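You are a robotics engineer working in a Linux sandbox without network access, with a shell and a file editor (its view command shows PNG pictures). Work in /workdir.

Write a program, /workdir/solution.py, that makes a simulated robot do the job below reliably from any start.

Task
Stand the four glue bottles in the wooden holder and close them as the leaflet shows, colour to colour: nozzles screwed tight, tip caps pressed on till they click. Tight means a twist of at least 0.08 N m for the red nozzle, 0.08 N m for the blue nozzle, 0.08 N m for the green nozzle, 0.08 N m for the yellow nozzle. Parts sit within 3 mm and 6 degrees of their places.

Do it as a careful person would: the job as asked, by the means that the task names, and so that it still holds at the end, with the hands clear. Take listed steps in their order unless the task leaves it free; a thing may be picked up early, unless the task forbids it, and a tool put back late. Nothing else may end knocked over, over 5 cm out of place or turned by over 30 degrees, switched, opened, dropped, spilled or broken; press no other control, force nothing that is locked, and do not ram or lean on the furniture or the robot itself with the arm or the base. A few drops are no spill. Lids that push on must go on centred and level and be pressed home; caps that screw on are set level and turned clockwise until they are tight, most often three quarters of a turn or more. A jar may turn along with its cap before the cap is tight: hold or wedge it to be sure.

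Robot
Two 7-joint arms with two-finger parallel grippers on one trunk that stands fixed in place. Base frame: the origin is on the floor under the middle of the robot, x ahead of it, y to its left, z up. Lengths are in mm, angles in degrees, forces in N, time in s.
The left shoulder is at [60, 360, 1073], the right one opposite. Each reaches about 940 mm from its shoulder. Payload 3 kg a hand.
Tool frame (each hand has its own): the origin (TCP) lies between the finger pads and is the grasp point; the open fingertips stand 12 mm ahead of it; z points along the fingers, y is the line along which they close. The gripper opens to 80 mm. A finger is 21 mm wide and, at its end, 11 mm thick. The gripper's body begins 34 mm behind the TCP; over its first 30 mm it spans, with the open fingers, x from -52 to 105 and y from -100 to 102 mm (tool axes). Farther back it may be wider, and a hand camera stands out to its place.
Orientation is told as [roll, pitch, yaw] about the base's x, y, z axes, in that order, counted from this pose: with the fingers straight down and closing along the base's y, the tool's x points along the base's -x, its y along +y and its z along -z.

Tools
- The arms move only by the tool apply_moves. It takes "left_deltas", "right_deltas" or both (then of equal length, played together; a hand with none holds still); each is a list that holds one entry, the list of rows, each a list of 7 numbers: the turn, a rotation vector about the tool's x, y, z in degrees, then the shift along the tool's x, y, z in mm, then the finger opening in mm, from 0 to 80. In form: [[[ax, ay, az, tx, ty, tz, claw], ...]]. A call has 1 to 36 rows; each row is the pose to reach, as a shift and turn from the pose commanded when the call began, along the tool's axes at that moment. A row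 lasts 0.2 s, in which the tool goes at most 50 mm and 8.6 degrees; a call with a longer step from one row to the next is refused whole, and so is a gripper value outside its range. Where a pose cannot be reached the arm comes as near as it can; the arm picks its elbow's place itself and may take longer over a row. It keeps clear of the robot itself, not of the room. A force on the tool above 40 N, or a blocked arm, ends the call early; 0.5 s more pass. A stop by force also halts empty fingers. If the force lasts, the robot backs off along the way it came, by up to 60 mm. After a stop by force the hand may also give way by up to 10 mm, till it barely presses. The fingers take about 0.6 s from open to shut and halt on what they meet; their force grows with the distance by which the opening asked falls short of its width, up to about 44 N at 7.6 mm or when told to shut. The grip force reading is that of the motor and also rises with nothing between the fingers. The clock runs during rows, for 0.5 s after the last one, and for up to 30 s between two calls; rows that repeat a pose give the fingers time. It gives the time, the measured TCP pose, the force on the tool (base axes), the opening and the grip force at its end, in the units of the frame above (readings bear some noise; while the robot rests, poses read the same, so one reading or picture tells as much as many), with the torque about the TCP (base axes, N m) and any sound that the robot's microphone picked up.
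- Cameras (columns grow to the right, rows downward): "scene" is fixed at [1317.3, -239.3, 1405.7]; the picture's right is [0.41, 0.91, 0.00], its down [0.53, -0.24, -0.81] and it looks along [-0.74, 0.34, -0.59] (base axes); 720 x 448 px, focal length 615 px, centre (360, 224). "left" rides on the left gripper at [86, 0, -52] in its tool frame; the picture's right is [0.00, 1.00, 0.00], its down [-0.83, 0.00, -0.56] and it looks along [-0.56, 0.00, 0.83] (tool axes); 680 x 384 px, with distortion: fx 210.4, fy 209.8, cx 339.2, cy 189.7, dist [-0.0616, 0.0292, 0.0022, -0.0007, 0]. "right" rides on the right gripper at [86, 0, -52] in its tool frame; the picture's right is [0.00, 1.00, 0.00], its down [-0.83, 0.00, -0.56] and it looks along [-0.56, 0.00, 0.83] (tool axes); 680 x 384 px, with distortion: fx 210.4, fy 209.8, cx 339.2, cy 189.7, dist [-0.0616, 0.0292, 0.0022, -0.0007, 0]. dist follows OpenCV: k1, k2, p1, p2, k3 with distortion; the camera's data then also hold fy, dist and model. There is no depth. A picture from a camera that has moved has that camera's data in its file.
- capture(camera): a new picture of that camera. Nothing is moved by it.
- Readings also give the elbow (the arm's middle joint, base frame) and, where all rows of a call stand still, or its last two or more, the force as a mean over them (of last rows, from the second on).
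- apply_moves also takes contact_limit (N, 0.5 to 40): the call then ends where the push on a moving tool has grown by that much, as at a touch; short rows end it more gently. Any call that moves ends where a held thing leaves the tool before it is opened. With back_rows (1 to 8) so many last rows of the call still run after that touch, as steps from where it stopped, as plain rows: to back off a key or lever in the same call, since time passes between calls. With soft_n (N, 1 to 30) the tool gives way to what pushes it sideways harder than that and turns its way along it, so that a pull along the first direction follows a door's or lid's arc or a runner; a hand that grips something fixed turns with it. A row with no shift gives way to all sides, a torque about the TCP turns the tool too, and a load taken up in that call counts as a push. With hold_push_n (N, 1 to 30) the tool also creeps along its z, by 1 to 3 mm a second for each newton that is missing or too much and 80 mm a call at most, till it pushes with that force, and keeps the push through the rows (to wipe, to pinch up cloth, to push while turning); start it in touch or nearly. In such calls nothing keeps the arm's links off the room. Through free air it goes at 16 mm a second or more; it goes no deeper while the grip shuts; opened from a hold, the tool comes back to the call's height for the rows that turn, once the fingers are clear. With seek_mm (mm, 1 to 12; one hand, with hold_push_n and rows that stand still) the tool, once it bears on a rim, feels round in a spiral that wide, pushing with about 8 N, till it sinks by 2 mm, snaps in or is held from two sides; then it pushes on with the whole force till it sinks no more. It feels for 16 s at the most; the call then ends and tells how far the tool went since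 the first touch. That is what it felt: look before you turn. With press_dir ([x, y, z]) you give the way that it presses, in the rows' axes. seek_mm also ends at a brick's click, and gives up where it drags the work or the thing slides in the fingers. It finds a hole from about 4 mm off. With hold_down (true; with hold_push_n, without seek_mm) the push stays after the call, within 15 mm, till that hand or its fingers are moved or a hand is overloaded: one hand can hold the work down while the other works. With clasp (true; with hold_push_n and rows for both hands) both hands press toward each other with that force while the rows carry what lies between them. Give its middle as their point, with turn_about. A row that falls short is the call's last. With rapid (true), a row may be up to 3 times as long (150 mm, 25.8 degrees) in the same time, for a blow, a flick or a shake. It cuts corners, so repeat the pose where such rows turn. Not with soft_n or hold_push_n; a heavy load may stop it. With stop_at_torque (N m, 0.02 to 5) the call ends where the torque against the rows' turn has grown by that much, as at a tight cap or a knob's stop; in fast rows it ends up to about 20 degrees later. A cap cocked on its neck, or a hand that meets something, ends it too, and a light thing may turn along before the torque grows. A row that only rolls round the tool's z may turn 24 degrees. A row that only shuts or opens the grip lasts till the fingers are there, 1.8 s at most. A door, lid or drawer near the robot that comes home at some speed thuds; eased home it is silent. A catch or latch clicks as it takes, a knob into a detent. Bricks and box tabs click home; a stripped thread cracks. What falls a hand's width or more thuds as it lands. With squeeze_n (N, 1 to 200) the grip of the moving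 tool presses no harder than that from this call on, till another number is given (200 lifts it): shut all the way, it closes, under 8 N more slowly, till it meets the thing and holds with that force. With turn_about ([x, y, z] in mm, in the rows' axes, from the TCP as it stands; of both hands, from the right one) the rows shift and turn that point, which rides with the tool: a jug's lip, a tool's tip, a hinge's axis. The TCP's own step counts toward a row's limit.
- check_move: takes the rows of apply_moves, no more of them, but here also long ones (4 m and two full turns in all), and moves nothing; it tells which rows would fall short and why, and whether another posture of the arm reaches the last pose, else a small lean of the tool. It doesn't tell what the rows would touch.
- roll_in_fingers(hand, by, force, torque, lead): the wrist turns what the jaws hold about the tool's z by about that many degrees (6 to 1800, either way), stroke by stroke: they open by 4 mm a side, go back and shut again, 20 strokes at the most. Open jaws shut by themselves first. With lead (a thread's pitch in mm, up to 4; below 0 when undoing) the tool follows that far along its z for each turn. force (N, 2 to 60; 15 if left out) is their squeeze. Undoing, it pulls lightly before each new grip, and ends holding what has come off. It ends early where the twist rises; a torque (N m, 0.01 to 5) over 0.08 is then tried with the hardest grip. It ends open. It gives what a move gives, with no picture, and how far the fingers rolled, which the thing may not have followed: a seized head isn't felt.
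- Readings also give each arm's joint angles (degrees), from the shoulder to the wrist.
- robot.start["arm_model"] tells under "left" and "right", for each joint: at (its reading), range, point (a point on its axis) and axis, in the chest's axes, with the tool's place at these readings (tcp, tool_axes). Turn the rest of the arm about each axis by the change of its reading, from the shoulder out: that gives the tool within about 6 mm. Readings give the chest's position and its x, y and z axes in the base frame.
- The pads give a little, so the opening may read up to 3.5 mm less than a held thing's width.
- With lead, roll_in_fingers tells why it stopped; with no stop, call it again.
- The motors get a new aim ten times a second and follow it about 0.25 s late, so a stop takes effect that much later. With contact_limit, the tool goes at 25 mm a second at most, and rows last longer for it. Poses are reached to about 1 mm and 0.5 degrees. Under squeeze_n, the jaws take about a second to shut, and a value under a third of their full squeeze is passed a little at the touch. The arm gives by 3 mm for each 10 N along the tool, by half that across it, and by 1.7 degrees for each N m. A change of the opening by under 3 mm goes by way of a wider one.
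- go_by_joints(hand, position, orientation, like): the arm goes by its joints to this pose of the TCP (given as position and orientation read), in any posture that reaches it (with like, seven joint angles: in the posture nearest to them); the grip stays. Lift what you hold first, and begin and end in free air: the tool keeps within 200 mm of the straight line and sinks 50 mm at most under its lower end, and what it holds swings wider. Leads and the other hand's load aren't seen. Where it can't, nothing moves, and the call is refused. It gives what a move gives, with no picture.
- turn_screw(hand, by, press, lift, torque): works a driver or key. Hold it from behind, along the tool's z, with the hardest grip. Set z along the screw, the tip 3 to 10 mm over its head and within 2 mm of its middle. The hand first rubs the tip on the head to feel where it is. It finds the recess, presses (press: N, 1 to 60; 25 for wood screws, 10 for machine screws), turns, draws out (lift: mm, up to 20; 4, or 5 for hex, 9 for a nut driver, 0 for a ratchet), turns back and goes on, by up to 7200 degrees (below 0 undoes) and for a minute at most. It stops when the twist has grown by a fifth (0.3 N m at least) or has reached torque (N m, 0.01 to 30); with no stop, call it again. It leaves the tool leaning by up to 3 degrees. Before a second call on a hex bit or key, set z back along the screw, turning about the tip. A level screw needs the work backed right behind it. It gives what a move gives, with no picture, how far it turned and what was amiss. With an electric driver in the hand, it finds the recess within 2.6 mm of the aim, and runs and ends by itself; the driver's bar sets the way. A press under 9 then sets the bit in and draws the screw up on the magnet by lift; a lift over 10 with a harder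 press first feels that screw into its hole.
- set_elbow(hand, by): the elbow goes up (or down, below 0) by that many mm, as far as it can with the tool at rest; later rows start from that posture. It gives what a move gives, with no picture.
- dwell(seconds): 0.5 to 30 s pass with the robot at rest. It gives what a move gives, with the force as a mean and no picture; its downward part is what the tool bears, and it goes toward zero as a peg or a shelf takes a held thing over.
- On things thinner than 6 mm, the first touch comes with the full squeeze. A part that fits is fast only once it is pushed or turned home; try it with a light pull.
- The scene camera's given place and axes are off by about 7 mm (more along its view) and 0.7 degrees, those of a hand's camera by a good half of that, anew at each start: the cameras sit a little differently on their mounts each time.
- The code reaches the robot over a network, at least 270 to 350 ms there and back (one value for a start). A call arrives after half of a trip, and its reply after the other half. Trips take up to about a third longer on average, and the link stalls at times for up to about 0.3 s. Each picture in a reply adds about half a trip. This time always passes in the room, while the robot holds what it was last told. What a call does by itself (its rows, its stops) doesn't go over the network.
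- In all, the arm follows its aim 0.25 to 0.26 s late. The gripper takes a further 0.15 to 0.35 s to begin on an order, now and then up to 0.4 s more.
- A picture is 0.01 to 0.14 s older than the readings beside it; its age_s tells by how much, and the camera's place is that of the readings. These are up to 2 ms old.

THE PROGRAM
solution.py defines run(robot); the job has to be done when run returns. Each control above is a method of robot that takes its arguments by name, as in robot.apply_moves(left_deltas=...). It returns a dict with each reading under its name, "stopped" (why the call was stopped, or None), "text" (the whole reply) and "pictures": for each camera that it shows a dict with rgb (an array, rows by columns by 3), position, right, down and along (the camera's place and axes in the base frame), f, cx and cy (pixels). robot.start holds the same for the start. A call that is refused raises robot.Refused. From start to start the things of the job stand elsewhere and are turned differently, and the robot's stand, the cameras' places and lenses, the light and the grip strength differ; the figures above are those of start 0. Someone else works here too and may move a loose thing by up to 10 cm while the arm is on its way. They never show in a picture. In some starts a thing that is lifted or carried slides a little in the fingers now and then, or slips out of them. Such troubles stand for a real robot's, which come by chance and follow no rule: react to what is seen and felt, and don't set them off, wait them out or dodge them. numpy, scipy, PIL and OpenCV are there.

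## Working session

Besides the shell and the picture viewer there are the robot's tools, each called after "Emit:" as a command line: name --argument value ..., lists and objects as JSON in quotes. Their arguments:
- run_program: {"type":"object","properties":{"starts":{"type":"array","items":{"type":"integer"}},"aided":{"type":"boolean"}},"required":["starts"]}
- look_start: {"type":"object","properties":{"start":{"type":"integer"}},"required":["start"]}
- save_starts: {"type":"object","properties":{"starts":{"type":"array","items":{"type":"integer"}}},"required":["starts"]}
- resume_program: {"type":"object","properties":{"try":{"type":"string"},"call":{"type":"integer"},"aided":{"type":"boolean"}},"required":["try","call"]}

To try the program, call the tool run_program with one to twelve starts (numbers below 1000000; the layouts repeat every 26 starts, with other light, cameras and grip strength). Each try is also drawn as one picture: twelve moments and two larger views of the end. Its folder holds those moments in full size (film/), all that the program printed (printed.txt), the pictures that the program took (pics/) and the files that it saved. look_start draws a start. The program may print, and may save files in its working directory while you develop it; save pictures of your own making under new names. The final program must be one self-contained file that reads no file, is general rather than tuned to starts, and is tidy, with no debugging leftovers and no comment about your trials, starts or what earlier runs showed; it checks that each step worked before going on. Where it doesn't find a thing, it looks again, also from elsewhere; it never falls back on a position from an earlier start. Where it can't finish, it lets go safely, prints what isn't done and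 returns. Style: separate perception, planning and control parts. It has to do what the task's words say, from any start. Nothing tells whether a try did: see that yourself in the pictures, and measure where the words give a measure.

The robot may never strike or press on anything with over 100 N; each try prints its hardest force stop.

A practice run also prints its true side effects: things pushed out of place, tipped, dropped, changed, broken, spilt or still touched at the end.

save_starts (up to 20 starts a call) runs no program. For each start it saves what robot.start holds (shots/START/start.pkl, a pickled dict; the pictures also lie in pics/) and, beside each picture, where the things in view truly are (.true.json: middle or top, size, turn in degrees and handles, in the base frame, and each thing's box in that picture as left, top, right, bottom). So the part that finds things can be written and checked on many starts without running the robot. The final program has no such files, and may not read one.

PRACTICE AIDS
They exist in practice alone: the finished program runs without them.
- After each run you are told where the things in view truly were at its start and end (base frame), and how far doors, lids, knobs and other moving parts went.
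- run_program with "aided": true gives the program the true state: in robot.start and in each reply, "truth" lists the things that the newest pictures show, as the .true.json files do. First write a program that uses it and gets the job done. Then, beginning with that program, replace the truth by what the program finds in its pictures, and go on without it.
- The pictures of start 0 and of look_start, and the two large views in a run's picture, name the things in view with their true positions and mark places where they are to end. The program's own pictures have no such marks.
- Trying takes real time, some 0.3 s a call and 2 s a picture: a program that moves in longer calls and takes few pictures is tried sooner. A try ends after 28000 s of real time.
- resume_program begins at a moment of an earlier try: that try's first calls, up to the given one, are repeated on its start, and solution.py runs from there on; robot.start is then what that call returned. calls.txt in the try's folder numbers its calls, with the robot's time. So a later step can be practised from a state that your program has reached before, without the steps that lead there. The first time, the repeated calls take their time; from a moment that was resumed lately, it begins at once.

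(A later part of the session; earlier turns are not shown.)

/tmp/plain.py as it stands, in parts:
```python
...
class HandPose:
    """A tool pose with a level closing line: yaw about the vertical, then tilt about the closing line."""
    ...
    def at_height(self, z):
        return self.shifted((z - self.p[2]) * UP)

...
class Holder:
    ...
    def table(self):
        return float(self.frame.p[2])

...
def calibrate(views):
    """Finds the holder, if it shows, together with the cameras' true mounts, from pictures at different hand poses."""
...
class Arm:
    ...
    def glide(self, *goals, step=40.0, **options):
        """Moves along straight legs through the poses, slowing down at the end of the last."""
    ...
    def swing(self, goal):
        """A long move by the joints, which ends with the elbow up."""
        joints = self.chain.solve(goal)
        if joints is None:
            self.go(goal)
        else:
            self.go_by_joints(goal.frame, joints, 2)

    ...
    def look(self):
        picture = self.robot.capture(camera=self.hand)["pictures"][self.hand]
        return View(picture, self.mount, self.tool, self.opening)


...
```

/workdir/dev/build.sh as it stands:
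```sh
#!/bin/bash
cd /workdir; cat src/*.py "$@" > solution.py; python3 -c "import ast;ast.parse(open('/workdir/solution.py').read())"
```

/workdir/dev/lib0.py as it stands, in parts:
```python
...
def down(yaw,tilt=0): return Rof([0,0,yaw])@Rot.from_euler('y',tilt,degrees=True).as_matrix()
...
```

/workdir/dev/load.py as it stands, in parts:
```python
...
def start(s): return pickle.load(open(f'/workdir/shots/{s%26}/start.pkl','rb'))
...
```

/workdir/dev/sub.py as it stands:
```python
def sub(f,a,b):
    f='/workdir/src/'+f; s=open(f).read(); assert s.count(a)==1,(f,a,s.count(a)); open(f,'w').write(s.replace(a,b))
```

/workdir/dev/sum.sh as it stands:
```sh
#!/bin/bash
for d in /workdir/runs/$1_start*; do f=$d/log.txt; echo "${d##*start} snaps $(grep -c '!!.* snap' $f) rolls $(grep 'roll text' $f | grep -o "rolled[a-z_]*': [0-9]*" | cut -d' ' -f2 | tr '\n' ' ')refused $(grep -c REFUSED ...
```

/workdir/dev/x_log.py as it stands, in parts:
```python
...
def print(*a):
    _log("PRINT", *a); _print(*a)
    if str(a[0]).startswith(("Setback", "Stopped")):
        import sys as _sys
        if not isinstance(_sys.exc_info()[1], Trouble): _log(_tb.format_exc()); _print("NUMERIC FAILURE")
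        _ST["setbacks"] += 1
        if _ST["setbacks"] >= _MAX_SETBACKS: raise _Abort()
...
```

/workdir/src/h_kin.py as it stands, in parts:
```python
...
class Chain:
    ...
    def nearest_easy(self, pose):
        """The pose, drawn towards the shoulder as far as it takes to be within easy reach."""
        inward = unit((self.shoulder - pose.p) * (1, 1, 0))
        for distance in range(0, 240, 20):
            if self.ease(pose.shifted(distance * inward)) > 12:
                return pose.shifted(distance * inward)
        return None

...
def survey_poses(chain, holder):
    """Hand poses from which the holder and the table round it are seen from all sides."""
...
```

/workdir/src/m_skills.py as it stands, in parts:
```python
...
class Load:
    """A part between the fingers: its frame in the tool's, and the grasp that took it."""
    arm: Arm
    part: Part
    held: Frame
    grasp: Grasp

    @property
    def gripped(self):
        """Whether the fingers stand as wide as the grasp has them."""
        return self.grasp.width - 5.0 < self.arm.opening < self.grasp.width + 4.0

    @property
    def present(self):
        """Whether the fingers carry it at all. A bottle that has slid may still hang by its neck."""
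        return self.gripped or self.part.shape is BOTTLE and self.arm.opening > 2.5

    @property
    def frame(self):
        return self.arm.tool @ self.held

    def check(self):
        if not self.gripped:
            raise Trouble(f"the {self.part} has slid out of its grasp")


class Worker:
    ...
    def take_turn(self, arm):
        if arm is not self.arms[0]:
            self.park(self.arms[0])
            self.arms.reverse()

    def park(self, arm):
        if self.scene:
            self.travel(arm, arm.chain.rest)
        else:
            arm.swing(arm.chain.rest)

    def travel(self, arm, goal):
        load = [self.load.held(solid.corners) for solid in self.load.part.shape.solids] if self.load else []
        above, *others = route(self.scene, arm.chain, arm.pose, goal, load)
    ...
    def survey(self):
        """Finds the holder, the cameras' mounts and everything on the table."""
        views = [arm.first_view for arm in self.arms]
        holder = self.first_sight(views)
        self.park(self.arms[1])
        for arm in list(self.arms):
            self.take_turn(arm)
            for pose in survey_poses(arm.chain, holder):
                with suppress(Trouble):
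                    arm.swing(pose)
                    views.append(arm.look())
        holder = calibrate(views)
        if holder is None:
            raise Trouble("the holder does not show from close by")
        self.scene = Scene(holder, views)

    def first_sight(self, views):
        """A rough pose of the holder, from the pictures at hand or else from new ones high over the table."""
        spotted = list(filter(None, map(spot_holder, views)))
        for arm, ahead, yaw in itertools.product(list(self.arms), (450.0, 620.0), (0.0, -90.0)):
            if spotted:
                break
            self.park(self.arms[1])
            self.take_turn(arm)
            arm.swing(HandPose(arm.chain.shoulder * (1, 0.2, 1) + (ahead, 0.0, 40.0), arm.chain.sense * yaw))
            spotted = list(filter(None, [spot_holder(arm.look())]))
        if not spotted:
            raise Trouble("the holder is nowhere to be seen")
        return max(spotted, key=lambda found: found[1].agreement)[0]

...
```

View /workdir/runs/034_start72/film.png

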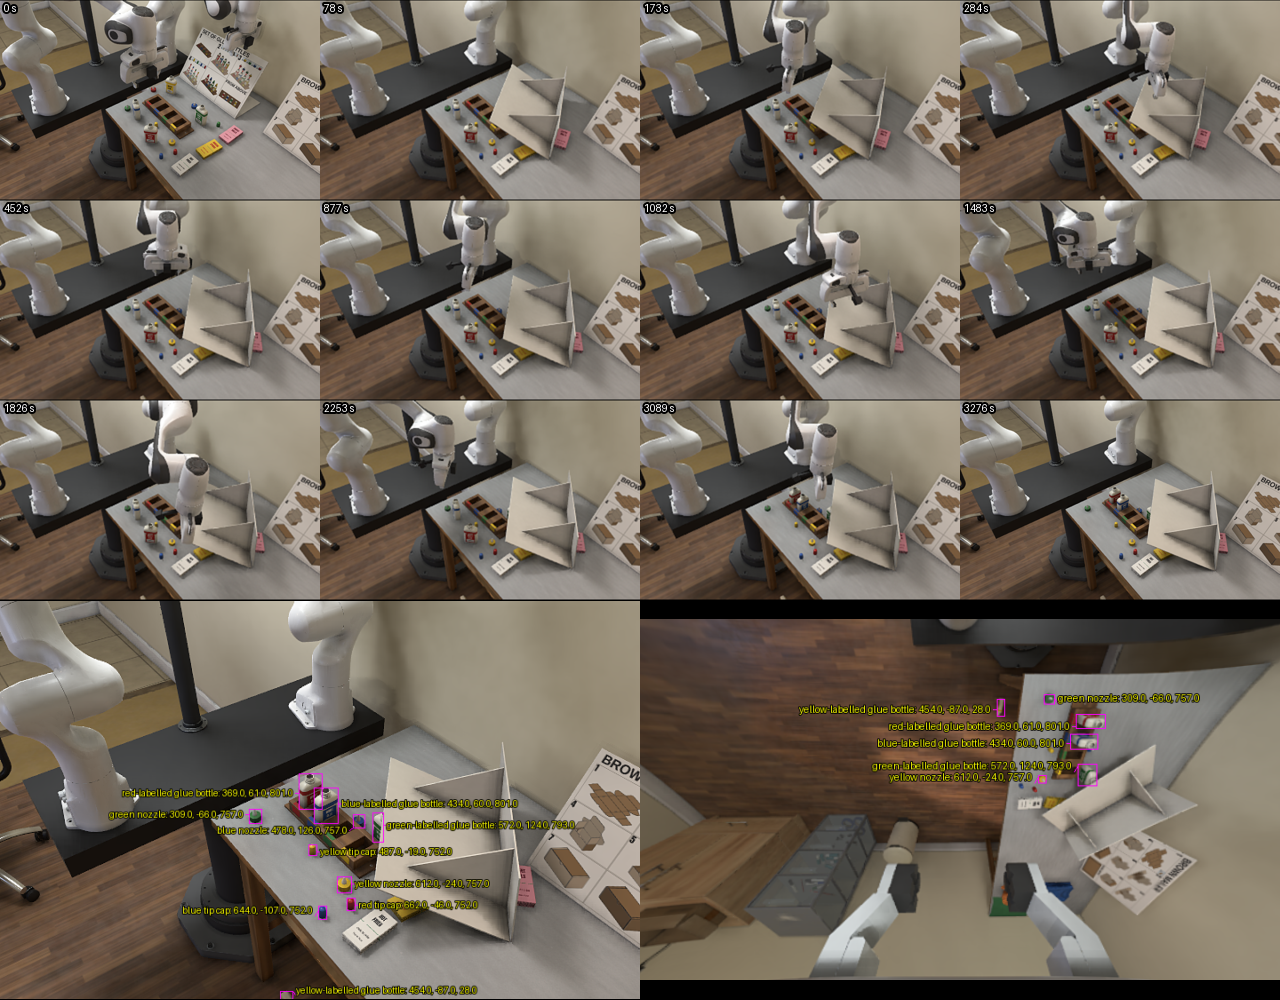

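```bash
cd /workdir; dev/build.sh; dev/sum.sh 034; head -60 runs/034_start72/log.txt | cut -c1-200; grep -n '!!' runs/034_start72/log.txt | cut -c1-260 | head
```

```text
68 snaps 4 rolls 672 721 714 711 refused 2 pressabove 0 finds 12 aside 0 seeks 1 thud 0 crack 0 other 0
69 snaps 4 rolls 672 731 731 721 refused 0 pressabove 0 finds 12 aside 0 seeks 1 thud 0 crack 0 other 0
70 snaps 4 rolls 715 731 731 683 refused 0 pressabove 0 finds 12 aside 0 seeks 0 thud 0 crack 0 other 0
71 snaps 4 rolls 730 726 731 711 refused 1 pressabove 0 finds 12 aside 0 seeks 1 thud 1 crack 0 other 1
72 snaps 0 rolls refused 0 pressabove 0 finds 49 aside 0 seeks 23 thud 1 crack 0 other 1
73 snaps 4 rolls 721 714 726 721 refused 0 pressabove 0 finds 12 aside 1 seeks 2 thud 0 crack 0 other 0
74 snaps 4 rolls 726 672 711 721 refused 0 pressabove 0 finds 12 aside 0 seeks 1 thud 0 crack 0 other 0
75 snaps 4 rolls 672 672 672 721 refused 0 pressabove 0 finds 12 aside 0 seeks 0 thud 0 crack 0 other 0
76 snaps 4 rolls 721 731 711 721 refused 0 pressabove 0 finds 12 aside 0 seeks 0 thud 0 crack 0 other 0
77 snaps 4 rolls 672 731 729 735 refused 0 pressabove 0 finds 13 aside 0 seeks 0 thud 0 crack 0 other 0
#2    !! go_by_joints t 5.6 None stopped (left hand): the force on the tool passed its limit at 40 N (the readings are from after the stop); the commanded pose is now the measured one
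#3    !! go_by_joints t 6.9 thud, thud, thud, thud stopped (left hand): the force on the tool passed its limit at 43 N (the readings are from after the stop); the commanded pose is now the measured on
#5    look left [ 446.3   84.2 1010.7] q [ 24.   3.  14. 122.  -4.  75.  -8.]
#7    look left [557.1  80.2 939.9] q [ 26.  13.   4. 122.  -1.  45. -91.]
#9    look left [437.3  55.2 915.9] q [ 36.   2.   5. 145. -51.  26. -81.]
#11    look left [415.   53.1 961.2] q [  39.   -6.    3.  145.   -2.   36. -164.]
#14    look right [397.   62.  970.8] q [ 47.   7.   1. 125.  19.  52.  69.]
#16    look right [457.6  53.1 915.8] q [ 48.  14.  -1. 129. -14.  28.  48.]
#18    look right [ 450.7   38.1 1010.7] q [ 44.  17.   3. 103.  -4.  81.  -8.]
#20    look right [559.6  48.2 939.8] q [ 36.  25.   3. 104.  -2.  51. -91.]
#22    look right [436.6  64.6 915.7] q [ 50.  13.   0. 130. -45.  29. -87.]
#24    look right [413.   74.2 961.7] q [  46.    8.    5.  127.   -3.   40. -163.]
#24    refit red bottle F[546.  -90.8 740.3]y40l0.0 4.0 0.00 0.00 -> fit F[546.9 -90.3 740.3]y43l0.0 a0.57 n1700  
#24    refit red bottle F[563.1 -93.8 740.3]y113l0.0 4.0 0.00 0.00 -> fit F[562.5 -93.9 740.3]y114l0.0 a0.23 n1367  
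#24    refit red bottle F[549.5 -91.6 740.3]y140l0.0 4.0 0.00 0.00 -> fit F[547.1 -90.8 740.3]y139l0.0 a0.27 n1419  
#24    refit red bottle F[551.1 -95.1 740.3]y71l0.0 4.0 0.00 0.00 -> fit F[547.2 -90.6 740.3]y45l0.0 a0.49 n1695  
#24    refit red bottle F[538.3 -95.1 740.3]y9l0.0 4.0 0.00 0.00 -> fit F[539.6 -95.7 740.3]y17l0.0 a0.17 n1674  
#24    best_pose red bottle [464.9  59.8 740.3] 480.0 False -> (0.73,F[546.9 -90.3 740.3]y43l0.0)  [3.7s]
#24    find red bottle [464.9  59.8 740.3] 480.0 -> True  [3.7s]
#24    refit blue bottle F[377.8 -55.8 740.3]y160l0.0 4.0 0.00 0.00 -> fit F[379.  -55.9 740.3]y158l0.0 a0.53 n1460  
#24    refit blue bottle F[378.5 -61.1 740.3]y11l0.0 4.0 0.00 0.00 -> fit F[378.7 -56.5 740.3]y-20l0.0 a0.51 n1466  
#24    refit blue bottle F[370.8 -64.1 740.3]y42l0.0 4.0 0.00 0.00 -> fit F[369.2 -62.5 740.3]y40l0.0 a0.14 n1150  
#24    refit blue bottle F[486.2 131.7 740.3]y8l0.0 4.0 0.00 0.00 -> fit F[487.6 129.2 740.3]y2l0.0 a0.07 n1645  
#24    refit blue bottle F[374.2 -64.  740.3]y106l0.0 4.0 0.00 0.00 -> fit F[372.4 -62.7 740.3]y114l0.0 a0.19 n1308  
#24    best_pose blue bottle [464.9  59.8 740.3] 480.0 False -> (0.63,F[379.  -55.9 740.3]y158l0.0)  [4.2s]
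#24    find blue bottle [464.9  59.8 740.3] 480.0 -> True  [4.2s]
#24    refit green bottle F[313.1 -50.3 740.3]y81l0.0 4.0 0.00 0.00 -> fit F[312.9 -54.1 740.3]y77l0.0 a0.06 n949  
#24    refit green bottle F[330.3 -46.  740.3]y41l0.0 4.0 0.00 0.00 -> fit F[331.1 -46.5 740.3]y48l0.0 a0.09 n754  
#24    refit green bottle F[311.3 -67.7 740.3]y24l0.0 4.0 0.00 0.00 -> fit F[310.3 -68.4 740.3]y21l0.0 a0.07 n832  
#24    refit green bottle F[304.6 -59.5 740.3]y140l0.0 4.0 0.00 0.00 -> fit F[303.6 -62.5 740.3]y153l0.0 a0.06 n1035  
#24    best_pose green bottle [464.9  59.8 740.3] 480.0 False -> (0.55,None)  [3.1s]
#24    find green bottle [464.9  59.8 740.3] 480.0 -> False  [3.1s]
#24    refit yellow bottle F[603.3 -15.9 740.3]y143l0.0 4.0 0.00 0.00 -> fit F[601.2 -14.4 740.3]y139l0.0 a0.09 n1360  
#24    refit yellow bottle F[590.2 -25.2 740.3]y11l0.0 4.0 0.00 0.00 -> fit F[590.8 -26.3 740.3]y8l0.0 a0.08 n1571  
#24    best_pose yellow bottle [464.9  59.8 740.3] 480.0 False -> (0.55,None)  [2.1s]
#24    find yellow bottle [464.9  59.8 740.3] 480.0 -> False  [2.1s]
#24    refit red nozzle F[672.6 -48.4 740.3]y-1l0.0 4.0 0.00 0.00 -> fit F[670.5 -48.8 740.3]y-1l0.0 a0.13 n441  
#24    refit red nozzle F[662.  -38.4 740.3]y27l0.0 4.0 0.00 0.00 -> fit F[668.5 -42.3 740.3]y27l0.0 a0.14 n447  
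#24    best_pose red nozzle [464.9  59.8 740.3] 480.0 False -> (0.55,None)  [1.5s]
#24    find red nozzle [464.9  59.8 740.3] 480.0 -> False  [1.5s]
#24    refit blue nozzle F[477.7 126.1 740.3]y-9l0.0 4.0 0.00 0.00 -> fit F[477.7 125.7 740.3]y-9l0.0 a0.44 n558  
#24    refit blue nozzle F[ 653.9 -112.8  740.3]y-25l0.0 4.0 0.00 0.00 -> fit F[ 652.4 -109.3  740.3]y-25l0.0 a0.12 n458  
#24    best_pose blue nozzle [464.9  59.8 740.3] 480.0 False -> (0.57,F[477.7 125.7 740.3]y-9l0.0)  [1.5s]
#24    find blue nozzle [464.9  59.8 740.3] 480.0 -> True  [1.5s]
#24    refit green nozzle F[309.6 -66.8 740.3]y-23l0.0 4.0 0.00 0.00 -> fit F[309.3 -66.3 740.3]y-23l0.0 a0.45 n273  
#24    best_pose green nozzle [464.9  59.8 740.3] 480.0 False -> (0.59,F[309.3 -66.3 740.3]y-23l0.0)  [1.1s]
#24    find green nozzle [464.9  59.8 740.3] 480.0 -> True  [1.1s]
#24    refit yellow nozzle F[612.4 -24.9 740.3]y2l0.0 4.0 0.00 0.00 -> fit F[612.3 -24.8 740.3]y2l0.0 a0.49 n551  
#24    refit yellow nozzle F[496.3 -18.7 740.3]y6l0.0 4.0 0.00 0.00 -> fit F[493.5 -16.  740.3]y6l0.0 a0.10 n534  
#24    refit yellow nozzle F[765.1  65.3 740.3]y33l0.0 4.0 0.00 0.00 -> fit F[757.5  65.  740.3]y33l0.0 a0.10 n246  
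#24    refit yellow nozzle F[755.4  41.6 740.3]y-2l0.0 4.0 0.00 0.00 -> fit F[751.1  42.4 740.3]y-2l0.0 a0.11 n238  
#24    best_pose yellow nozzle [464.9  59.8 740.3] 480.0 False -> (0.62,F[612.3 -24.8 740.3]y2l0.0)  [2.5s]
#24    find yellow nozzle [464.9  59.8 740.3] 480.0 -> True  [2.5s]
#24    refit red tip cap F[664.  -46.6 740.3]y-24l0.0 4.0 0.00 0.00 -> fit F[662.8 -46.6 740.3]y-24l0.0 a0.43 n266  
#24    refit red tip cap F[658.4 -40.5 740.3]y-14l0.0 4.0 0.00 0.00 -> fit F[662.7 -46.7 740.3]y-14l0.0 a0.45 n267  
#24    refit red tip cap F[649.6 -42.8 740.3]y26l0.0 4.0 0.00 0.00 -> fit F[662.7 -46.7 740.3]y26l0.0 a0.45 n265  
#24    best_pose red tip cap [464.9  59.8 740.3] 480.0 False -> (0.56,F[662.8 -46.6 740.3]y-24l0.0)  [1.9s]
#24    find red tip cap [464.9  59.8 740.3] 480.0 -> True  [1.9s]
#24    refit blue tip cap F[ 644.3 -107.5  740.3]y31l0.0 4.0 0.00 0.00 -> fit F[ 644.4 -108.   740.3]y31l0.0 a0.50 n274  
#24    refit blue tip cap F[ 635.7 -107.7  740.3]y35l0.0 4.0 0.00 0.00 -> fit F[ 644.3 -107.9  740.3]y35l0.0 a0.52 n270  
1:#2    !! go_by_joints t 5.6 None stopped (left hand): the force on the tool passed its limit at 40 N (the readings are from after the stop); the commanded pose is now the measured one
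2:#3    !! go_by_joints t 6.9 thud, thud, thud, thud stopped (left hand): the force on the tool passed its limit at 43 N (the readings are from after the stop); the commanded pose is now the measured one
```

View /workdir/runs/034_start72/film/00_0s.png

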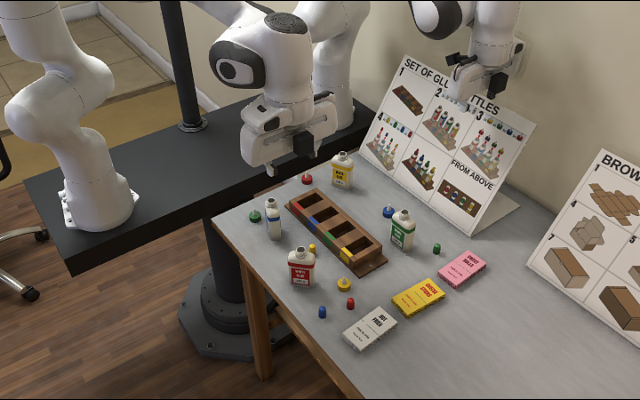

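Emit:
save_starts --starts '[72,1001,1002,1003,1004,1005,1006,1007,1008,1009,1010,1011,1012,1013,1014,1015,1016,1017,1018,1019]'

```text
shots/72: start.pkl, pics/000_scene.true.json, pics/000_right.true.json, pics/000_left.true.json
shots/1001: start.pkl, pics/000_scene.true.json, pics/000_right.true.json, pics/000_left.true.json
shots/1002: start.pkl, pics/000_scene.true.json, pics/000_right.true.json, pics/000_left.true.json
shots/1003: start.pkl, pics/000_scene.true.json, pics/000_right.true.json, pics/000_left.true.json
shots/1004: start.pkl, pics/000_scene.true.json, pics/000_right.true.json, pics/000_left.true.json
shots/1005: start.pkl, pics/000_scene.true.json, pics/000_right.true.json, pics/000_left.true.json
shots/1006: start.pkl, pics/000_scene.true.json, pics/000_right.true.json, pics/000_left.true.json
shots/1007: start.pkl, pics/000_scene.true.json, pics/000_right.true.json, pics/000_left.true.json
shots/1008: start.pkl, pics/000_scene.true.json, pics/000_right.true.json, pics/000_left.true.json
shots/1009: start.pkl, pics/000_scene.true.json, pics/000_right.true.json, pics/000_left.true.json
shots/1010: start.pkl, pics/000_scene.true.json, pics/000_right.true.json, pics/000_left.true.json
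shots/1011: start.pkl, pics/000_scene.true.json, pics/000_right.true.json, pics/000_left.true.json
shots/1012: start.pkl, pics/000_scene.true.json, pics/000_right.true.json, pics/000_left.true.json
shots/1013: start.pkl, pics/000_scene.true.json, pics/000_right.true.json, pics/000_left.true.json
shots/1014: start.pkl, pics/000_scene.true.json, pics/000_right.true.json, pics/000_left.true.json
shots/1015: start.pkl, pics/000_scene.true.json, pics/000_right.true.json, pics/000_left.true.json
shots/1016: start.pkl, pics/000_scene.true.json, pics/000_right.true.json, pics/000_left.true.json
shots/1017: start.pkl, pics/000_scene.true.json, pics/000_right.true.json, pics/000_left.true.json
shots/1018: start.pkl, pics/000_scene.true.json, pics/000_right.true.json, pics/000_left.true.json
shots/1019: start.pkl, pics/000_scene.true.json, pics/000_right.true.json, pics/000_left.true.json
```

```bash
cd /workdir; python3 - <<'E'
import pickle,glob,json,numpy as np
np.set_printoptions(precision=0,suppress=True,linewidth=200)
R=[]
for d in sorted(glob.glob('shots/*'),key=lambda d:int(d.split('/')[1])):
    s=int(d.split('/')[1]); S=pickle.load(open(d+'/start.pkl','rb')); T={}
    for c in ['scene','left','right']:
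        for t in json.load(open(f'{d}/pics/000_{c}.true.json'))['things']: T[t['name']]=t
    L=T.get('glue bottle leaflet')
    R.append((s%26,s,np.array(S['left_position']),np.array(S['left_orientation']),np.array(S['right_position']),np.array(S['right_orientation']),L and (L['centre'],L['size'],L['foot_top_z'][1])))
for r in sorted(R,key=lambda r:r[:2]): print(*r[:6], r[6] and r[6][0])
print(R[0][6]); print(T.keys())
E
```

```text
0 0 [ 513.  283. 1030.] [0. 0. 0.] [ 636. -191. 1094.] [0. 0. 0.] [752.0, 416.0, 873.0]
0 1014 [ 476.  213. 1000.] [0. 0. 0.] [ 506. -136. 1092.] [0. 0. 0.] [752.0, 416.0, 873.0]
1 1 [ 647.  264. 1072.] [0. 0. 0.] [ 512. -205. 1051.] [0. 0. 0.] [943.0, 231.0, 873.0]
1 1015 [ 534.  190. 1058.] [0. 0. 0.] [ 575. -242.  990.] [0. 0. 0.] None
2 2 [ 597.  193. 1050.] [0. 0. 0.] [ 530. -252. 1001.] [0. 0. 0.] [841.0, 164.0, 873.0]
2 1016 [ 457.  251. 1026.] [0. 0. 0.] [ 612. -267. 1065.] [0. 0. 0.] [841.0, 164.0, 873.0]
3 3 [ 476.  331. 1021.] [0. 0. 0.] [ 638.  -55. 1061.] [0. 0. 0.] [535.0, 404.0, 873.0]
3 1017 [ 423.  340. 1026.] [0. 0. 0.] [ 483.  -50. 1027.] [0. 0. 0.] [535.0, 404.0, 873.0]
4 4 [ 504.  196. 1038.] [ 0.  0. -0.] [ 487. -229. 1093.] [0. 0. 0.] None
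4 1018 [ 528.  178. 1041.] [0. 0. 0.] [ 577. -218. 1062.] [0. 0. 0.] None
5 5 [ 526.  453. 1048.] [0. 0. 0.] [ 588.  -39. 1081.] [0. 0. 0.] [656.0, 500.0, 873.0]
5 1019 [ 417.  388. 1014.] [0. 0. 0.] [ 529.  -30. 1026.] [0. 0. 0.] [656.0, 500.0, 873.0]
6 6 [ 536.  422. 1047.] [0. 0. 0.] [ 552.  -24. 1025.] [0. 0. 0.] [465.0, 454.0, 873.0]
7 7 [ 519.  284. 1095.] [0. 0. 0.] [ 644. -244. 1000.] [0. 0. 0.] [488.0, 413.0, 873.0]
8 8 [ 548.  387. 1086.] [0. 0. 0.] [ 482.  -56. 1042.] [0. 0. 0.] [637.0, 524.0, 873.0]
9 9 [ 540.  286. 1063.] [0. 0. 0.] [ 589. -162.  996.] [0. 0. 0.] [611.0, 420.0, 873.0]
10 10 [ 670.  181. 1075.] [0. 0. 0.] [ 589. -344. 1082.] [0. 0. 0.] [863.0, 150.0, 873.0]
11 11 [ 622.  241. 1043.] [0. 0. 0.] [ 576. -241. 1084.] [0. 0. 0.] [621.0, 343.0, 873.0]
12 12 [ 596.  247. 1056.] [0. 0. 0.] [ 636. -246. 1040.] [0. 0. 0.] [740.0, 417.0, 873.0]
13 13 [ 542.  320. 1051.] [0. 0. 0.] [ 617. -196. 1059.] [0. 0. 0.] [563.0, 416.0, 873.0]
13 1001 [ 617.  298. 1028.] [0. 0. 0.] [ 583. -201. 1060.] [0. 0. 0.] [563.0, 416.0, 873.0]
14 14 [ 591.  244. 1062.] [0. 0. 0.] [ 543. -174. 1020.] [0. 0. 0.] [615.0, 404.0, 873.0]
14 1002 [ 485.  258. 1046.] [0. 0. 0.] [ 577. -224. 1034.] [0. 0. 0.] [615.0, 404.0, 873.0]
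15 15 [ 450.  349. 1041.] [0. 0. 0.] [ 407.  -56. 1083.] [0. 0. 0.] [508.0, 519.0, 873.0]
15 1003 [ 513.  388. 1091.] [0. 0. 0.] [ 621.    9. 1064.] [0. 0. 0.] [508.0, 519.0, 873.0]
16 16 [ 580.  268. 1068.] [0. 0. 0.] [ 532. -167. 1006.] [0. 0. 0.] [713.0, 401.0, 873.0]
16 1004 [ 600.  304. 1080.] [0. 0. 0.] [ 600. -214. 1097.] [0. 0. 0.] [713.0, 401.0, 873.0]
17 17 [ 469.  230. 1001.] [0. 0. 0.] [ 628. -242. 1079.] [0. 0. 0.] [590.0, 428.0, 873.0]
17 1005 [ 449.  253. 1042.] [0. 0. 0.] [ 539. -220. 1089.] [0. 0. 0.] [590.0, 428.0, 873.0]
18 18 [ 509.  410. 1073.] [0. 0. 0.] [ 612.  -23. 1078.] [0. 0. 0.] [627.0, 499.0, 873.0]
18 1006 [ 431.  344. 1065.] [0. 0. 0.] [ 656.  -10. 1086.] [0. 0. 0.] [627.0, 499.0, 873.0]
19 19 [ 505.  461. 1046.] [0. 0. 0.] [ 479.  -78. 1048.] [0. 0. 0.] [527.0, 518.0, 873.0]
19 1007 [ 423.  421. 1084.] [0. 0. 0.] [ 483.  -46. 1021.] [0. 0. 0.] [527.0, 518.0, 873.0]
20 20 [ 452.  359. 1037.] [0. 0. 0.] [ 408.  -44. 1083.] [0. 0. 0.] [465.0, 404.0, 873.0]
20 72 [ 531.  431. 1008.] [0. 0. 0.] [ 482.  -59. 1026.] [0. 0. 0.] [465.0, 404.0, 873.0]
20 1008 [ 404.  349. 1018.] [0. 0. 0.] [ 664. -106. 1001.] [0. 0. 0.] [465.0, 404.0, 873.0]
21 21 [ 556.  175. 1064.] [0. 0. 0.] [ 606. -252.  997.] [0. 0. 0.] [883.0, 148.0, 873.0]
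21 1009 [579. 197. 992.] [0. 0. 0.] [ 494. -206. 1079.] [0. 0. 0.] [883.0, 148.0, 873.0]
22 22 [ 557.  421. 1050.] [0. 0. 0.] [ 406.  -57. 1083.] [0. 0. 0.] [589.0, 492.0, 873.0]
22 1010 [ 458.  315. 1079.] [0. 0. 0.] [ 537. -102. 1097.] [0. 0. 0.] [589.0, 492.0, 873.0]
23 23 [ 572.  368. 1025.] [0. 0. 0.] [ 577.  -69. 1006.] [0. 0. 0.] [462.0, 457.0, 873.0]
23 1011 [ 387.  341. 1097.] [0. 0. 0.] [ 479.  -76. 1014.] [0. 0. 0.] [462.0, 457.0, 873.0]
24 24 [ 456.  330. 1093.] [0. 0. 0.] [ 504. -108. 1098.] [0. 0. 0.] [628.0, 450.0, 873.0]
24 1012 [ 581.  345. 1019.] [0. 0. 0.] [ 582. -152.  999.] [0. 0. 0.] [628.0, 450.0, 873.0]
25 25 [ 590.  337. 1089.] [0. 0. 0.] [ 564. -130. 1098.] [0. 0. 0.] [655.0, 428.0, 873.0]
25 1013 [ 545.  356. 1092.] [0. 0. 0.] [ 633. -201. 1091.] [0. 0. 0.] [655.0, 428.0, 873.0]
([752.0, 416.0, 873.0], [420.0, 193.0, 265.0], 1005.0)
dict_keys(['red-labelled glue bottle', 'blue-labelled glue bottle', 'green-labelled glue bottle', 'yellow-labelled glue bottle', 'red nozzle', 'red tip cap', 'blue nozzle', 'blue tip cap', 'green nozzle', 'green tip cap', 'yellow nozzle', 'yellow tip cap', 'glue bottle leaflet'])
```

```bash
cd /workdir/dev; cat > e3.py <<'E'
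from sub import sub
sub('h_kin.py','''    @property
    def rest(self):
''','''    @property
    def aloft(self):
        """A height at which the hand is clear of whatever may stand on a table."""
        return float(self.shoulder[2] + 110.0)

    @property
    def rest(self):
''')
sub('m_skills.py','''        else:
            arm.swing(arm.chain.rest)

''','''        else:
            self.travel_blind(arm, arm.chain.rest)

    def travel_blind(self, arm, goal):
        """A move while the room is not yet known: straight up, across over everything, and down."""
        chain = arm.chain
        if arm.pose.p[2] < chain.aloft - 10:
            arm.glide(arm.pose.at_height(chain.aloft))
        if goal.p[2] < chain.aloft - 10:
            arm.swing(chain.nearest_easy(goal.at_height(chain.aloft)) or goal.at_height(chain.aloft))
        arm.swing(goal)

''')
sub('m_skills.py','''            self.take_turn(arm)
            for pose in survey_poses(arm.chain, holder):
                with suppress(Trouble):
                    arm.swing(pose)
                    views.append(arm.look())
        holder = calibrate(views)
''','''            self.take_turn(arm)
            views += self.look_over_holder(arm, holder)
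        holder = calibrate(views)
''')
sub('m_skills.py','''    def first_sight(self, views):
''','''    def look_over_holder(self, arm, holder):
        """Pictures from all round the holder. The hand comes in from above, and does so again after a failed move."""
        views, inside = [], False
        for pose in survey_poses(arm.chain, holder):
            try:
                if inside:
                    arm.swing(pose)
                else:
                    self.travel_blind(arm, pose)
                views.append(arm.look())
                inside = True
            except Trouble:
                inside = False
        return views

    def first_sight(self, views):
''')
sub('m_skills.py','''            arm.swing(HandPose(arm.chain.shoulder * (1, 0.2, 1) + (ahead, 0.0, 40.0), arm.chain.sense * yaw))
''','''            lookout = HandPose(arm.chain.shoulder * (1, 0.2, 1) + (ahead, 0.0, 0.0), arm.chain.sense * yaw)
            self.travel_blind(arm, lookout.at_height(arm.chain.aloft))
''')
E
python3 e3.py; cd ..; dev/build.sh; for s in 68 69; do echo == $s; grep -B12 -A30 "PRINT Setback" runs/034_start$s/log.txt | grep -v "refit\|settle" | cut -c1-210; done
```

```text
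== 68
#43    look right [569.2  57.5 879.5] q [ 40.  32.  -0. 102.   0.  45. -51.]
#43    is_seated red bottle -> True  
#43 > assemble blue bottle t=107.6
#48    look left [732.7 129.5 871.7] q [ 18.  42.   1.  87.  -1.  52. -12.]
#48 > grip left blue bottle GH[732.8 129.9 826.7]y-32t0.0w30 t=118.8
#50    lower 826.7 3.0 5.0 -> False | [733.4 130.5 826. ] F[0.  0.4 0.9] op45.1 gf0.1   
#51    jaws 0.00 -> None | [733.4 130.3 826.1] F[0.3 0.2 0.9] op29.0 gf27.2   
#52    took blue bottle M 2.8 left GH[732.8 129.7 826.7]y-32t0.0w30 seat F[632.8  59.8 748.7]y90l0.0
#52 > set_on t=127.8
#52 PRINT Setback: the blue bottle cannot be set down as it is held.
#52 > recover t=127.8
#54 > put_down t=130.9
#58    look left [566.1 -73.4 842.6] q [ 39.  37.   2. 100.  -2.  43. -48.]
#58    in_hand blue bottle F[ 0.   0.1 85.3]y0l179.9 -> F[-0.4 -0.2 88.5]y-0l179.5 world F[565.7 -73.7 754.1]y90l0.5  
#60    lower 821.2 1.5 5.0 -> True | [567.3 -74.  828.8] F[ 0.2 -0.2  0.5] op29.0 gf27.1  stopped in row 8  
#61    jaws 45.0 -> None | [567.3 -74.  828.8] F[ 0.5 -0.1  0.3] op45.0 gf0.2   
#63 > seek blue bottle t=146.4
#68    look right [ 500.8 -110.1  940.5] q [ 30.   6.  -0. 131.  -0.  48.   0.]
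#72    look right [636.5 -48.1 931. ] q [  26.   25.    3.  107.   -3.   43. -169.]
#75    look right [ 597.5 -141.7  950.7] q [ 25.  14.  -2. 119.  -6.  47. -87.]
#78    look right [518.6 -15.3 930.8] q [ 38.  15.  -2. 121.   8.  45.  81.]
#78    is_seated blue bottle -> False  
#78    find_on_seat blue bottle -> False  
#78    best_pose blue bottle [566.1 -73.3 740.7] 280.0 -> (0.80,F[567.3 -73.6 740.7]y89l0.0)  [1.8s]
#78 > assemble green bottle t=175.7
#83    look left [635.1 250.9 873.1] q [ 10.  22.   1. 120.   0.  38.  13.]
#83 > grip left green bottle GH[635.3 250.8 826.7]y2t0.0w30 t=188.3
#85    lower 826.7 3.0 5.0 -> False | [634.9 251.6 827. ] F[-1.   0.5 -1.4] op45.0 gf0.1   
#86    jaws 0.00 -> None | [635.  251.4 827.1] F[-0.6  0.2  2. ] op29.2 gf27.1   
#87    took green bottle M 0.8 left GH[635.5 250.6 826.7]y2t0.0w30 seat F[696.8  59.8 748.7]y90l0.0
#87 > set_on t=197.3
== 69
#79    look left [595.9  60.1 879.2] q [ 28.  26.   1. 113.  -0.  41. -60.]
#79    is_seated green bottle -> True  
#79 > assemble yellow bottle t=178.1
#83    look left [730.2 182.1 870.9] q [ 15.  39.  -0.  92.   0.  49. -28.]
#83 > grip left yellow bottle GH[730.6 182.6 826. ]y-43t0.0w30 t=184.9
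#85    lower 826.0 3.0 5.0 -> False | [730.8 182.9 825.3] F[-0.1  0.2 -0.4] op45.2 gf0.2   
#86    jaws 0.00 -> None | [730.8 182.7 825.7] F[ 0.1 -0.4  0.5] op29.2 gf33.3   
#87    took yellow bottle M 2.4 left GH[730.8 182.7 826. ]y-43t0.0w30 seat F[660.9  59.7 748. ]y90l0.0
#87 > set_on t=193.9
#87 PRINT Setback: the yellow bottle cannot be set down as it is held.
#87 > recover t=193.9
#89 > put_down t=196.9
#93    look left [500.5 -72.1 840.4] q [ 45.  30.  -0. 112.  -0.  37. -46.]
#93    in_hand yellow bottle F[-0.3  0.  85.3]y-0l179.8 -> F[-0.4 -0.4 84.9]y0l179.7 world F[500.2 -72.2 755.5]y90l0.1  
#95    lower 816.9 1.5 5.0 -> True | [500.3 -73.3 825.5] F[ 0.7 -0.6 -0.6] op29.2 gf33.5  stopped in row 7  
#96    jaws 45.0 -> None | [500.3 -73.4 825.5] F[0.3 0.6 0.4] op45.3 gf0.0   
#98 > seek yellow bottle t=213.8
#103    look right [ 436.5 -114.3  940. ] q [ 27.  -3.   6. 142.   0.  46.  -0.]
#107    look right [568.6 -43.  930.6] q [  30.   17.    2.  120.   -2.   39. -169.]
#110    look right [ 535.1 -139.3  950.2] q [ 28.   5.  -2. 131.  -7.  43. -87.]
#113    look right [447.7 -17.  930.7] q [ 40.   7.   0. 133.   8.  41.  81.]
#113    is_seated yellow bottle -> False  
#113    find_on_seat yellow bottle -> False  
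#113    best_pose yellow bottle [499.7 -72.8 740. ] 280.0 -> (0.90,F[500.2 -73.5 740. ]y90l0.0)  [2.0s]
#113 > assemble yellow bottle t=242.8
#117    look right [499.5 -74.7 870.7] q [ 34.  15.  -0. 133.   0.  32. -57.]
#117 > grip right yellow bottle GH[500.3 -73.4 826. ]y90t0.0w30 t=255.4
#119    lower 826.0 3.0 5.0 -> False | [500.4 -73.2 826.2] F[-0.3 -0.9 -0.3] op44.9 gf0.0   
```

```bash
cd /workdir; grep -B16 -A28 "PRINT Setback" runs/034_start73/log.txt | grep -v "settle" | cut -c1-210; grep -B3 -A22 "PRINT Setback" runs/034_start71/log.txt | grep -v "refit\|settle" | cut -c1-200
```

```text
#247    refit yellow nozzle F[ 722.1 -141.7  848.9]y45l0.0 0.50 3.0 -> fit F[ 722.1 -141.2  843.1]y45l0.0 a0.94 n77  
#247    is_seated yellow nozzle -> True  
#247 > assemble red tip cap t=764.6
#252    look left [549.  -58.2 802.4] q [ 50.  44.   0.  98. -55.  59. -46.]
#252    refit red tip cap F[548.7 -58.2 739.3]y-10l0.0 4.0 -> fit F[548.9 -58.2 739.3]y-10l0.0 a0.82 n39  
#252 > grip left red tip cap GH[548.8 -58.2 756.6]y225t45.0w16 t=777.8
#254    lower 756.6 3.0 5.0 -> False | [548.8 -58.4 757.5] F[-0.2  0.3  0.5] op31.8 gf0.1   
#255    jaws 0.00 -> None | [548.8 -58.4 757.5] F[0.3 0.3 0. ] op16.3 gf29.6   
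#256    took red tip cap M 5.0 left GH[548.7 -58.2 756.6]y225t45.0w16 seat F[586.4  -5.8 858.9]y48l0.0
#256 > set_on t=786.4
#260    look left [586.3  -6.3 910.9] q [ 45.  31.  -0. 103. -53.  62. -54.]
#260    in_hand red tip cap F[-12.8   0.   13. ]y64l134.8 -> F[-12.7   0.4  12.8]y64l134.8 world F[586.7  -6.4 892.8]y-7l0.1  
#260    refit red bottle F[585.9  -6.  747.3]y48l0.0 1.20 0.00 -> fit F[586.4  -6.6 747.3]y47l0.0 a0.76 n29  
#260    refit red nozzle F[586.4  -6.6 842.9]y47l0.0 0.50 3.0 -> fit F[587.   -6.4 838.3]y47l0.0 a0.28 n18  
#260    measure_seat red tip cap -> None  
#260 PRINT Setback: the seat of the red tip cap is not as expected.
#260 > recover t=791.9
#262 > put_down t=795.8
#266    look left [498.2 -82.9 772.6] q [ 56.  46.  -1.  98. -53.  59. -41.]
#266    in_hand red tip cap F[-12.7   0.4  12.8]y64l134.8 -> F[-12.8   0.4  12.9]y64l134.8 world F[498.5 -83.1 754.4]y-10l0.3  
#268    lower 749.4 1.5 5.0 -> True | [497.8 -83.4 757.4] F[-0.2 -0.2 -0.1] op16.2 gf28.5  stopped in row 7  
#269    jaws 32.0 -> None | [497.9 -83.4 757.4] F[-0.9 -0.2 -0.4] op32.2 gf0.1   
#271 > seek red tip cap t=810.9
#276    look right [ 434.9 -123.9  938.7] q [ 29.  -4.   4. 143.   0.  45.  -0.]
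#280    look right [567.3 -56.  929.6] q [  27.   16.    4.  122.   -3.   38. -169.]
#283    look right [ 532.4 -150.6  949.3] q [ 30.   4.  -5. 133.  -7.  43. -87.]
#286    look right [448.1 -28.2 929.6] q [ 40.   6.  -1. 134.   8.  40.  81.]
#286    refit red bottle F[586.4  -6.6 747.3]y47l0.0 1.20 -> fit F[585.9  -6.6 747.3]y46l0.0 a0.81 n279  
#286    refit blue bottle F[631.1 -51.9 747.3]y46l0.0 1.20 -> fit F[630.9 -51.7 747.3]y47l0.0 a0.82 n211  
#286    refit green bottle F[677.9 -98.2 747.3]y51l0.0 1.20 -> fit F[675.8 -96.9 747.3]y44l0.0 a0.79 n238  
#286    refit yellow bottle F[ 722.1 -141.7  747.3]y45l0.0 1.20 -> fit F[ 721.8 -142.1  747.3]y46l0.0 a0.76 n155  
#286    refit red bottle F[586.4  -6.6 747.3]y47l0.0 1.20 0.00 -> fit F[585.9  -6.6 747.3]y46l0.0 a0.81 n279  
#286    refit red nozzle F[585.9  -6.6 842.9]y46l0.0 0.50 3.0 -> fit F[585.9  -6.6 843.3]y46l0.0 a0.98 n81  
#286    refit red tip cap F[585.9  -6.6 859.3]y46l0.0 0.50 3.0 -> fit F[586.3  -6.6 850.9]y46l0.0 a0.20 n50  
#286    is_seated red tip cap -> False  
#286    find_on_seat red tip cap -> False  
#286    refit red tip cap F[497.2 -83.1 739.3]y2l0.0 4.0 0.00 0.00 -> fit F[497.5 -83.3 739.3]y2l0.0 a0.86 n105  
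#286    best_pose red tip cap [498.2 -83.8 739.3] 280.0 -> (1.06,F[497.5 -83.3 739.3]y2l0.0)  [1.2s]
#286 > assemble blue tip cap t=840.7
#290    look right [648.5  96.4 800.7] q [36. 55.  2. 74. -2. 51.  9.]
#290    refit blue tip cap F[648.2  96.2 739.3]y-45l0.0 4.0 -> fit F[649.6  96.5 739.3]y-45l0.0 a1.00 n48  
#290 > grip right blue tip cap GH[648.9  96.3 755.3]y30t0.0w16 t=854.2
#292    lower 755.3 3.0 5.0 -> False | [649.3  96.8 756.2] F[ 0.4  1.1 -0.9] op32.1 gf0.1   
#53 > set_on t=135.2
#54    !! apply_moves t 137.4 thud None
#55    !! go_by_joints t 138.5 None stopped (right hand): the held thing left the tool; the commanded pose is now the measured one
#55 PRINT Setback: the right hand did not arrive (stopped (right hand): the held thing left the tool; the commanded pose is now the measured one).
#55 > recover t=138.5
#57    jaws 45.0 -> None | [399.5 287.  983.5] F[-0.2 -0.2  0.8] op44.8 gf0.0   
#58 > seek blue bottle t=143.3
#62    look left [507.2 247.8 929.3] q [  16.   -3.   -2.  147.   -2.   31. -166.]
#65    look left [475.7 287.6 949.7] q [  8. -10.   3. 150.  -7.  41. -81.]
#68    look left [438.1 142.1 929.3] q [ 22.  -5.   7. 149.   9.  36.  90.]
#71    look left [ 421.   271.8 1019.8] q [ 16. -25.  -1. 152.  -4.  58. -35.]
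#71    is_seated blue bottle -> False  
#71    find_on_seat blue bottle -> False  
#71    best_pose blue bottle [399.5 287.  951.7] 280.0 -> (0.76,F[399.4 285.1 739.7]y73l0.0)  [1.9s]
#71 > assemble green bottle t=172.0
#74    look left [484.3  71.4 869.5] q [ 31.  15.   2. 131.   8.  39.  43.]
#74 > grip left green bottle GH[483.2  69.6 825.7]y16t7.5w30 t=181.0
```

```bash
cd /workdir && wc -l src/* && ls dev && ls
```

```text
   176 src/a_base.py
   136 src/b_view.py
   118 src/c_edges.py
   132 src/d_holder.py
   151 src/e_shapes.py
    79 src/f_search.py
   263 src/g_room.py
   118 src/h_kin.py
   384 src/i_plan.py
    94 src/j_agenda.py
   149 src/k_arm.py
   434 src/m_skills.py
    35 src/z_job.py
  2269 total
b_board.py
b_find.py
b_hand.py
b_hand2.py
ba.py
brief.sh
build.sh
cam.py
col.py
e1.py
e2.py
e3.py
hfit.py
lib0.py
load.py
m1.py
m2.py
mem.py
mont.py
mount.py
p1.py
p10.py
p11.py
p12.py
p13.py
p14.py
p15.py
p16.py
p17.py
p18.py
p19.py
p2.py
p20.py
p21.py
p22.py
p3.py
p4.py
p5.py
p6.py
p7.py
p8.py
p9.py
probe_down.py
q1.py
q2.py
q3.py
q4.py
q5.py
q6.py
q7.py
q8.py
r1.py
r2.py
r3.py
r4.py
r5.py
replay.py
s1.py
s2.py
s3.py
show.sh
stat.py
stat2.py
sub.py
sum.sh
t1.py
x_drag.py
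x_drop.py
x_fling.py
x_hand.py
x_log.py
x_model.py
x_only_survey.py
x_probe.py
x_probe2.py
x_reach.py
x_small.py
x_survey.py
x_undo.py
dev
pics
runs
shots
solution.py
src
start0
```

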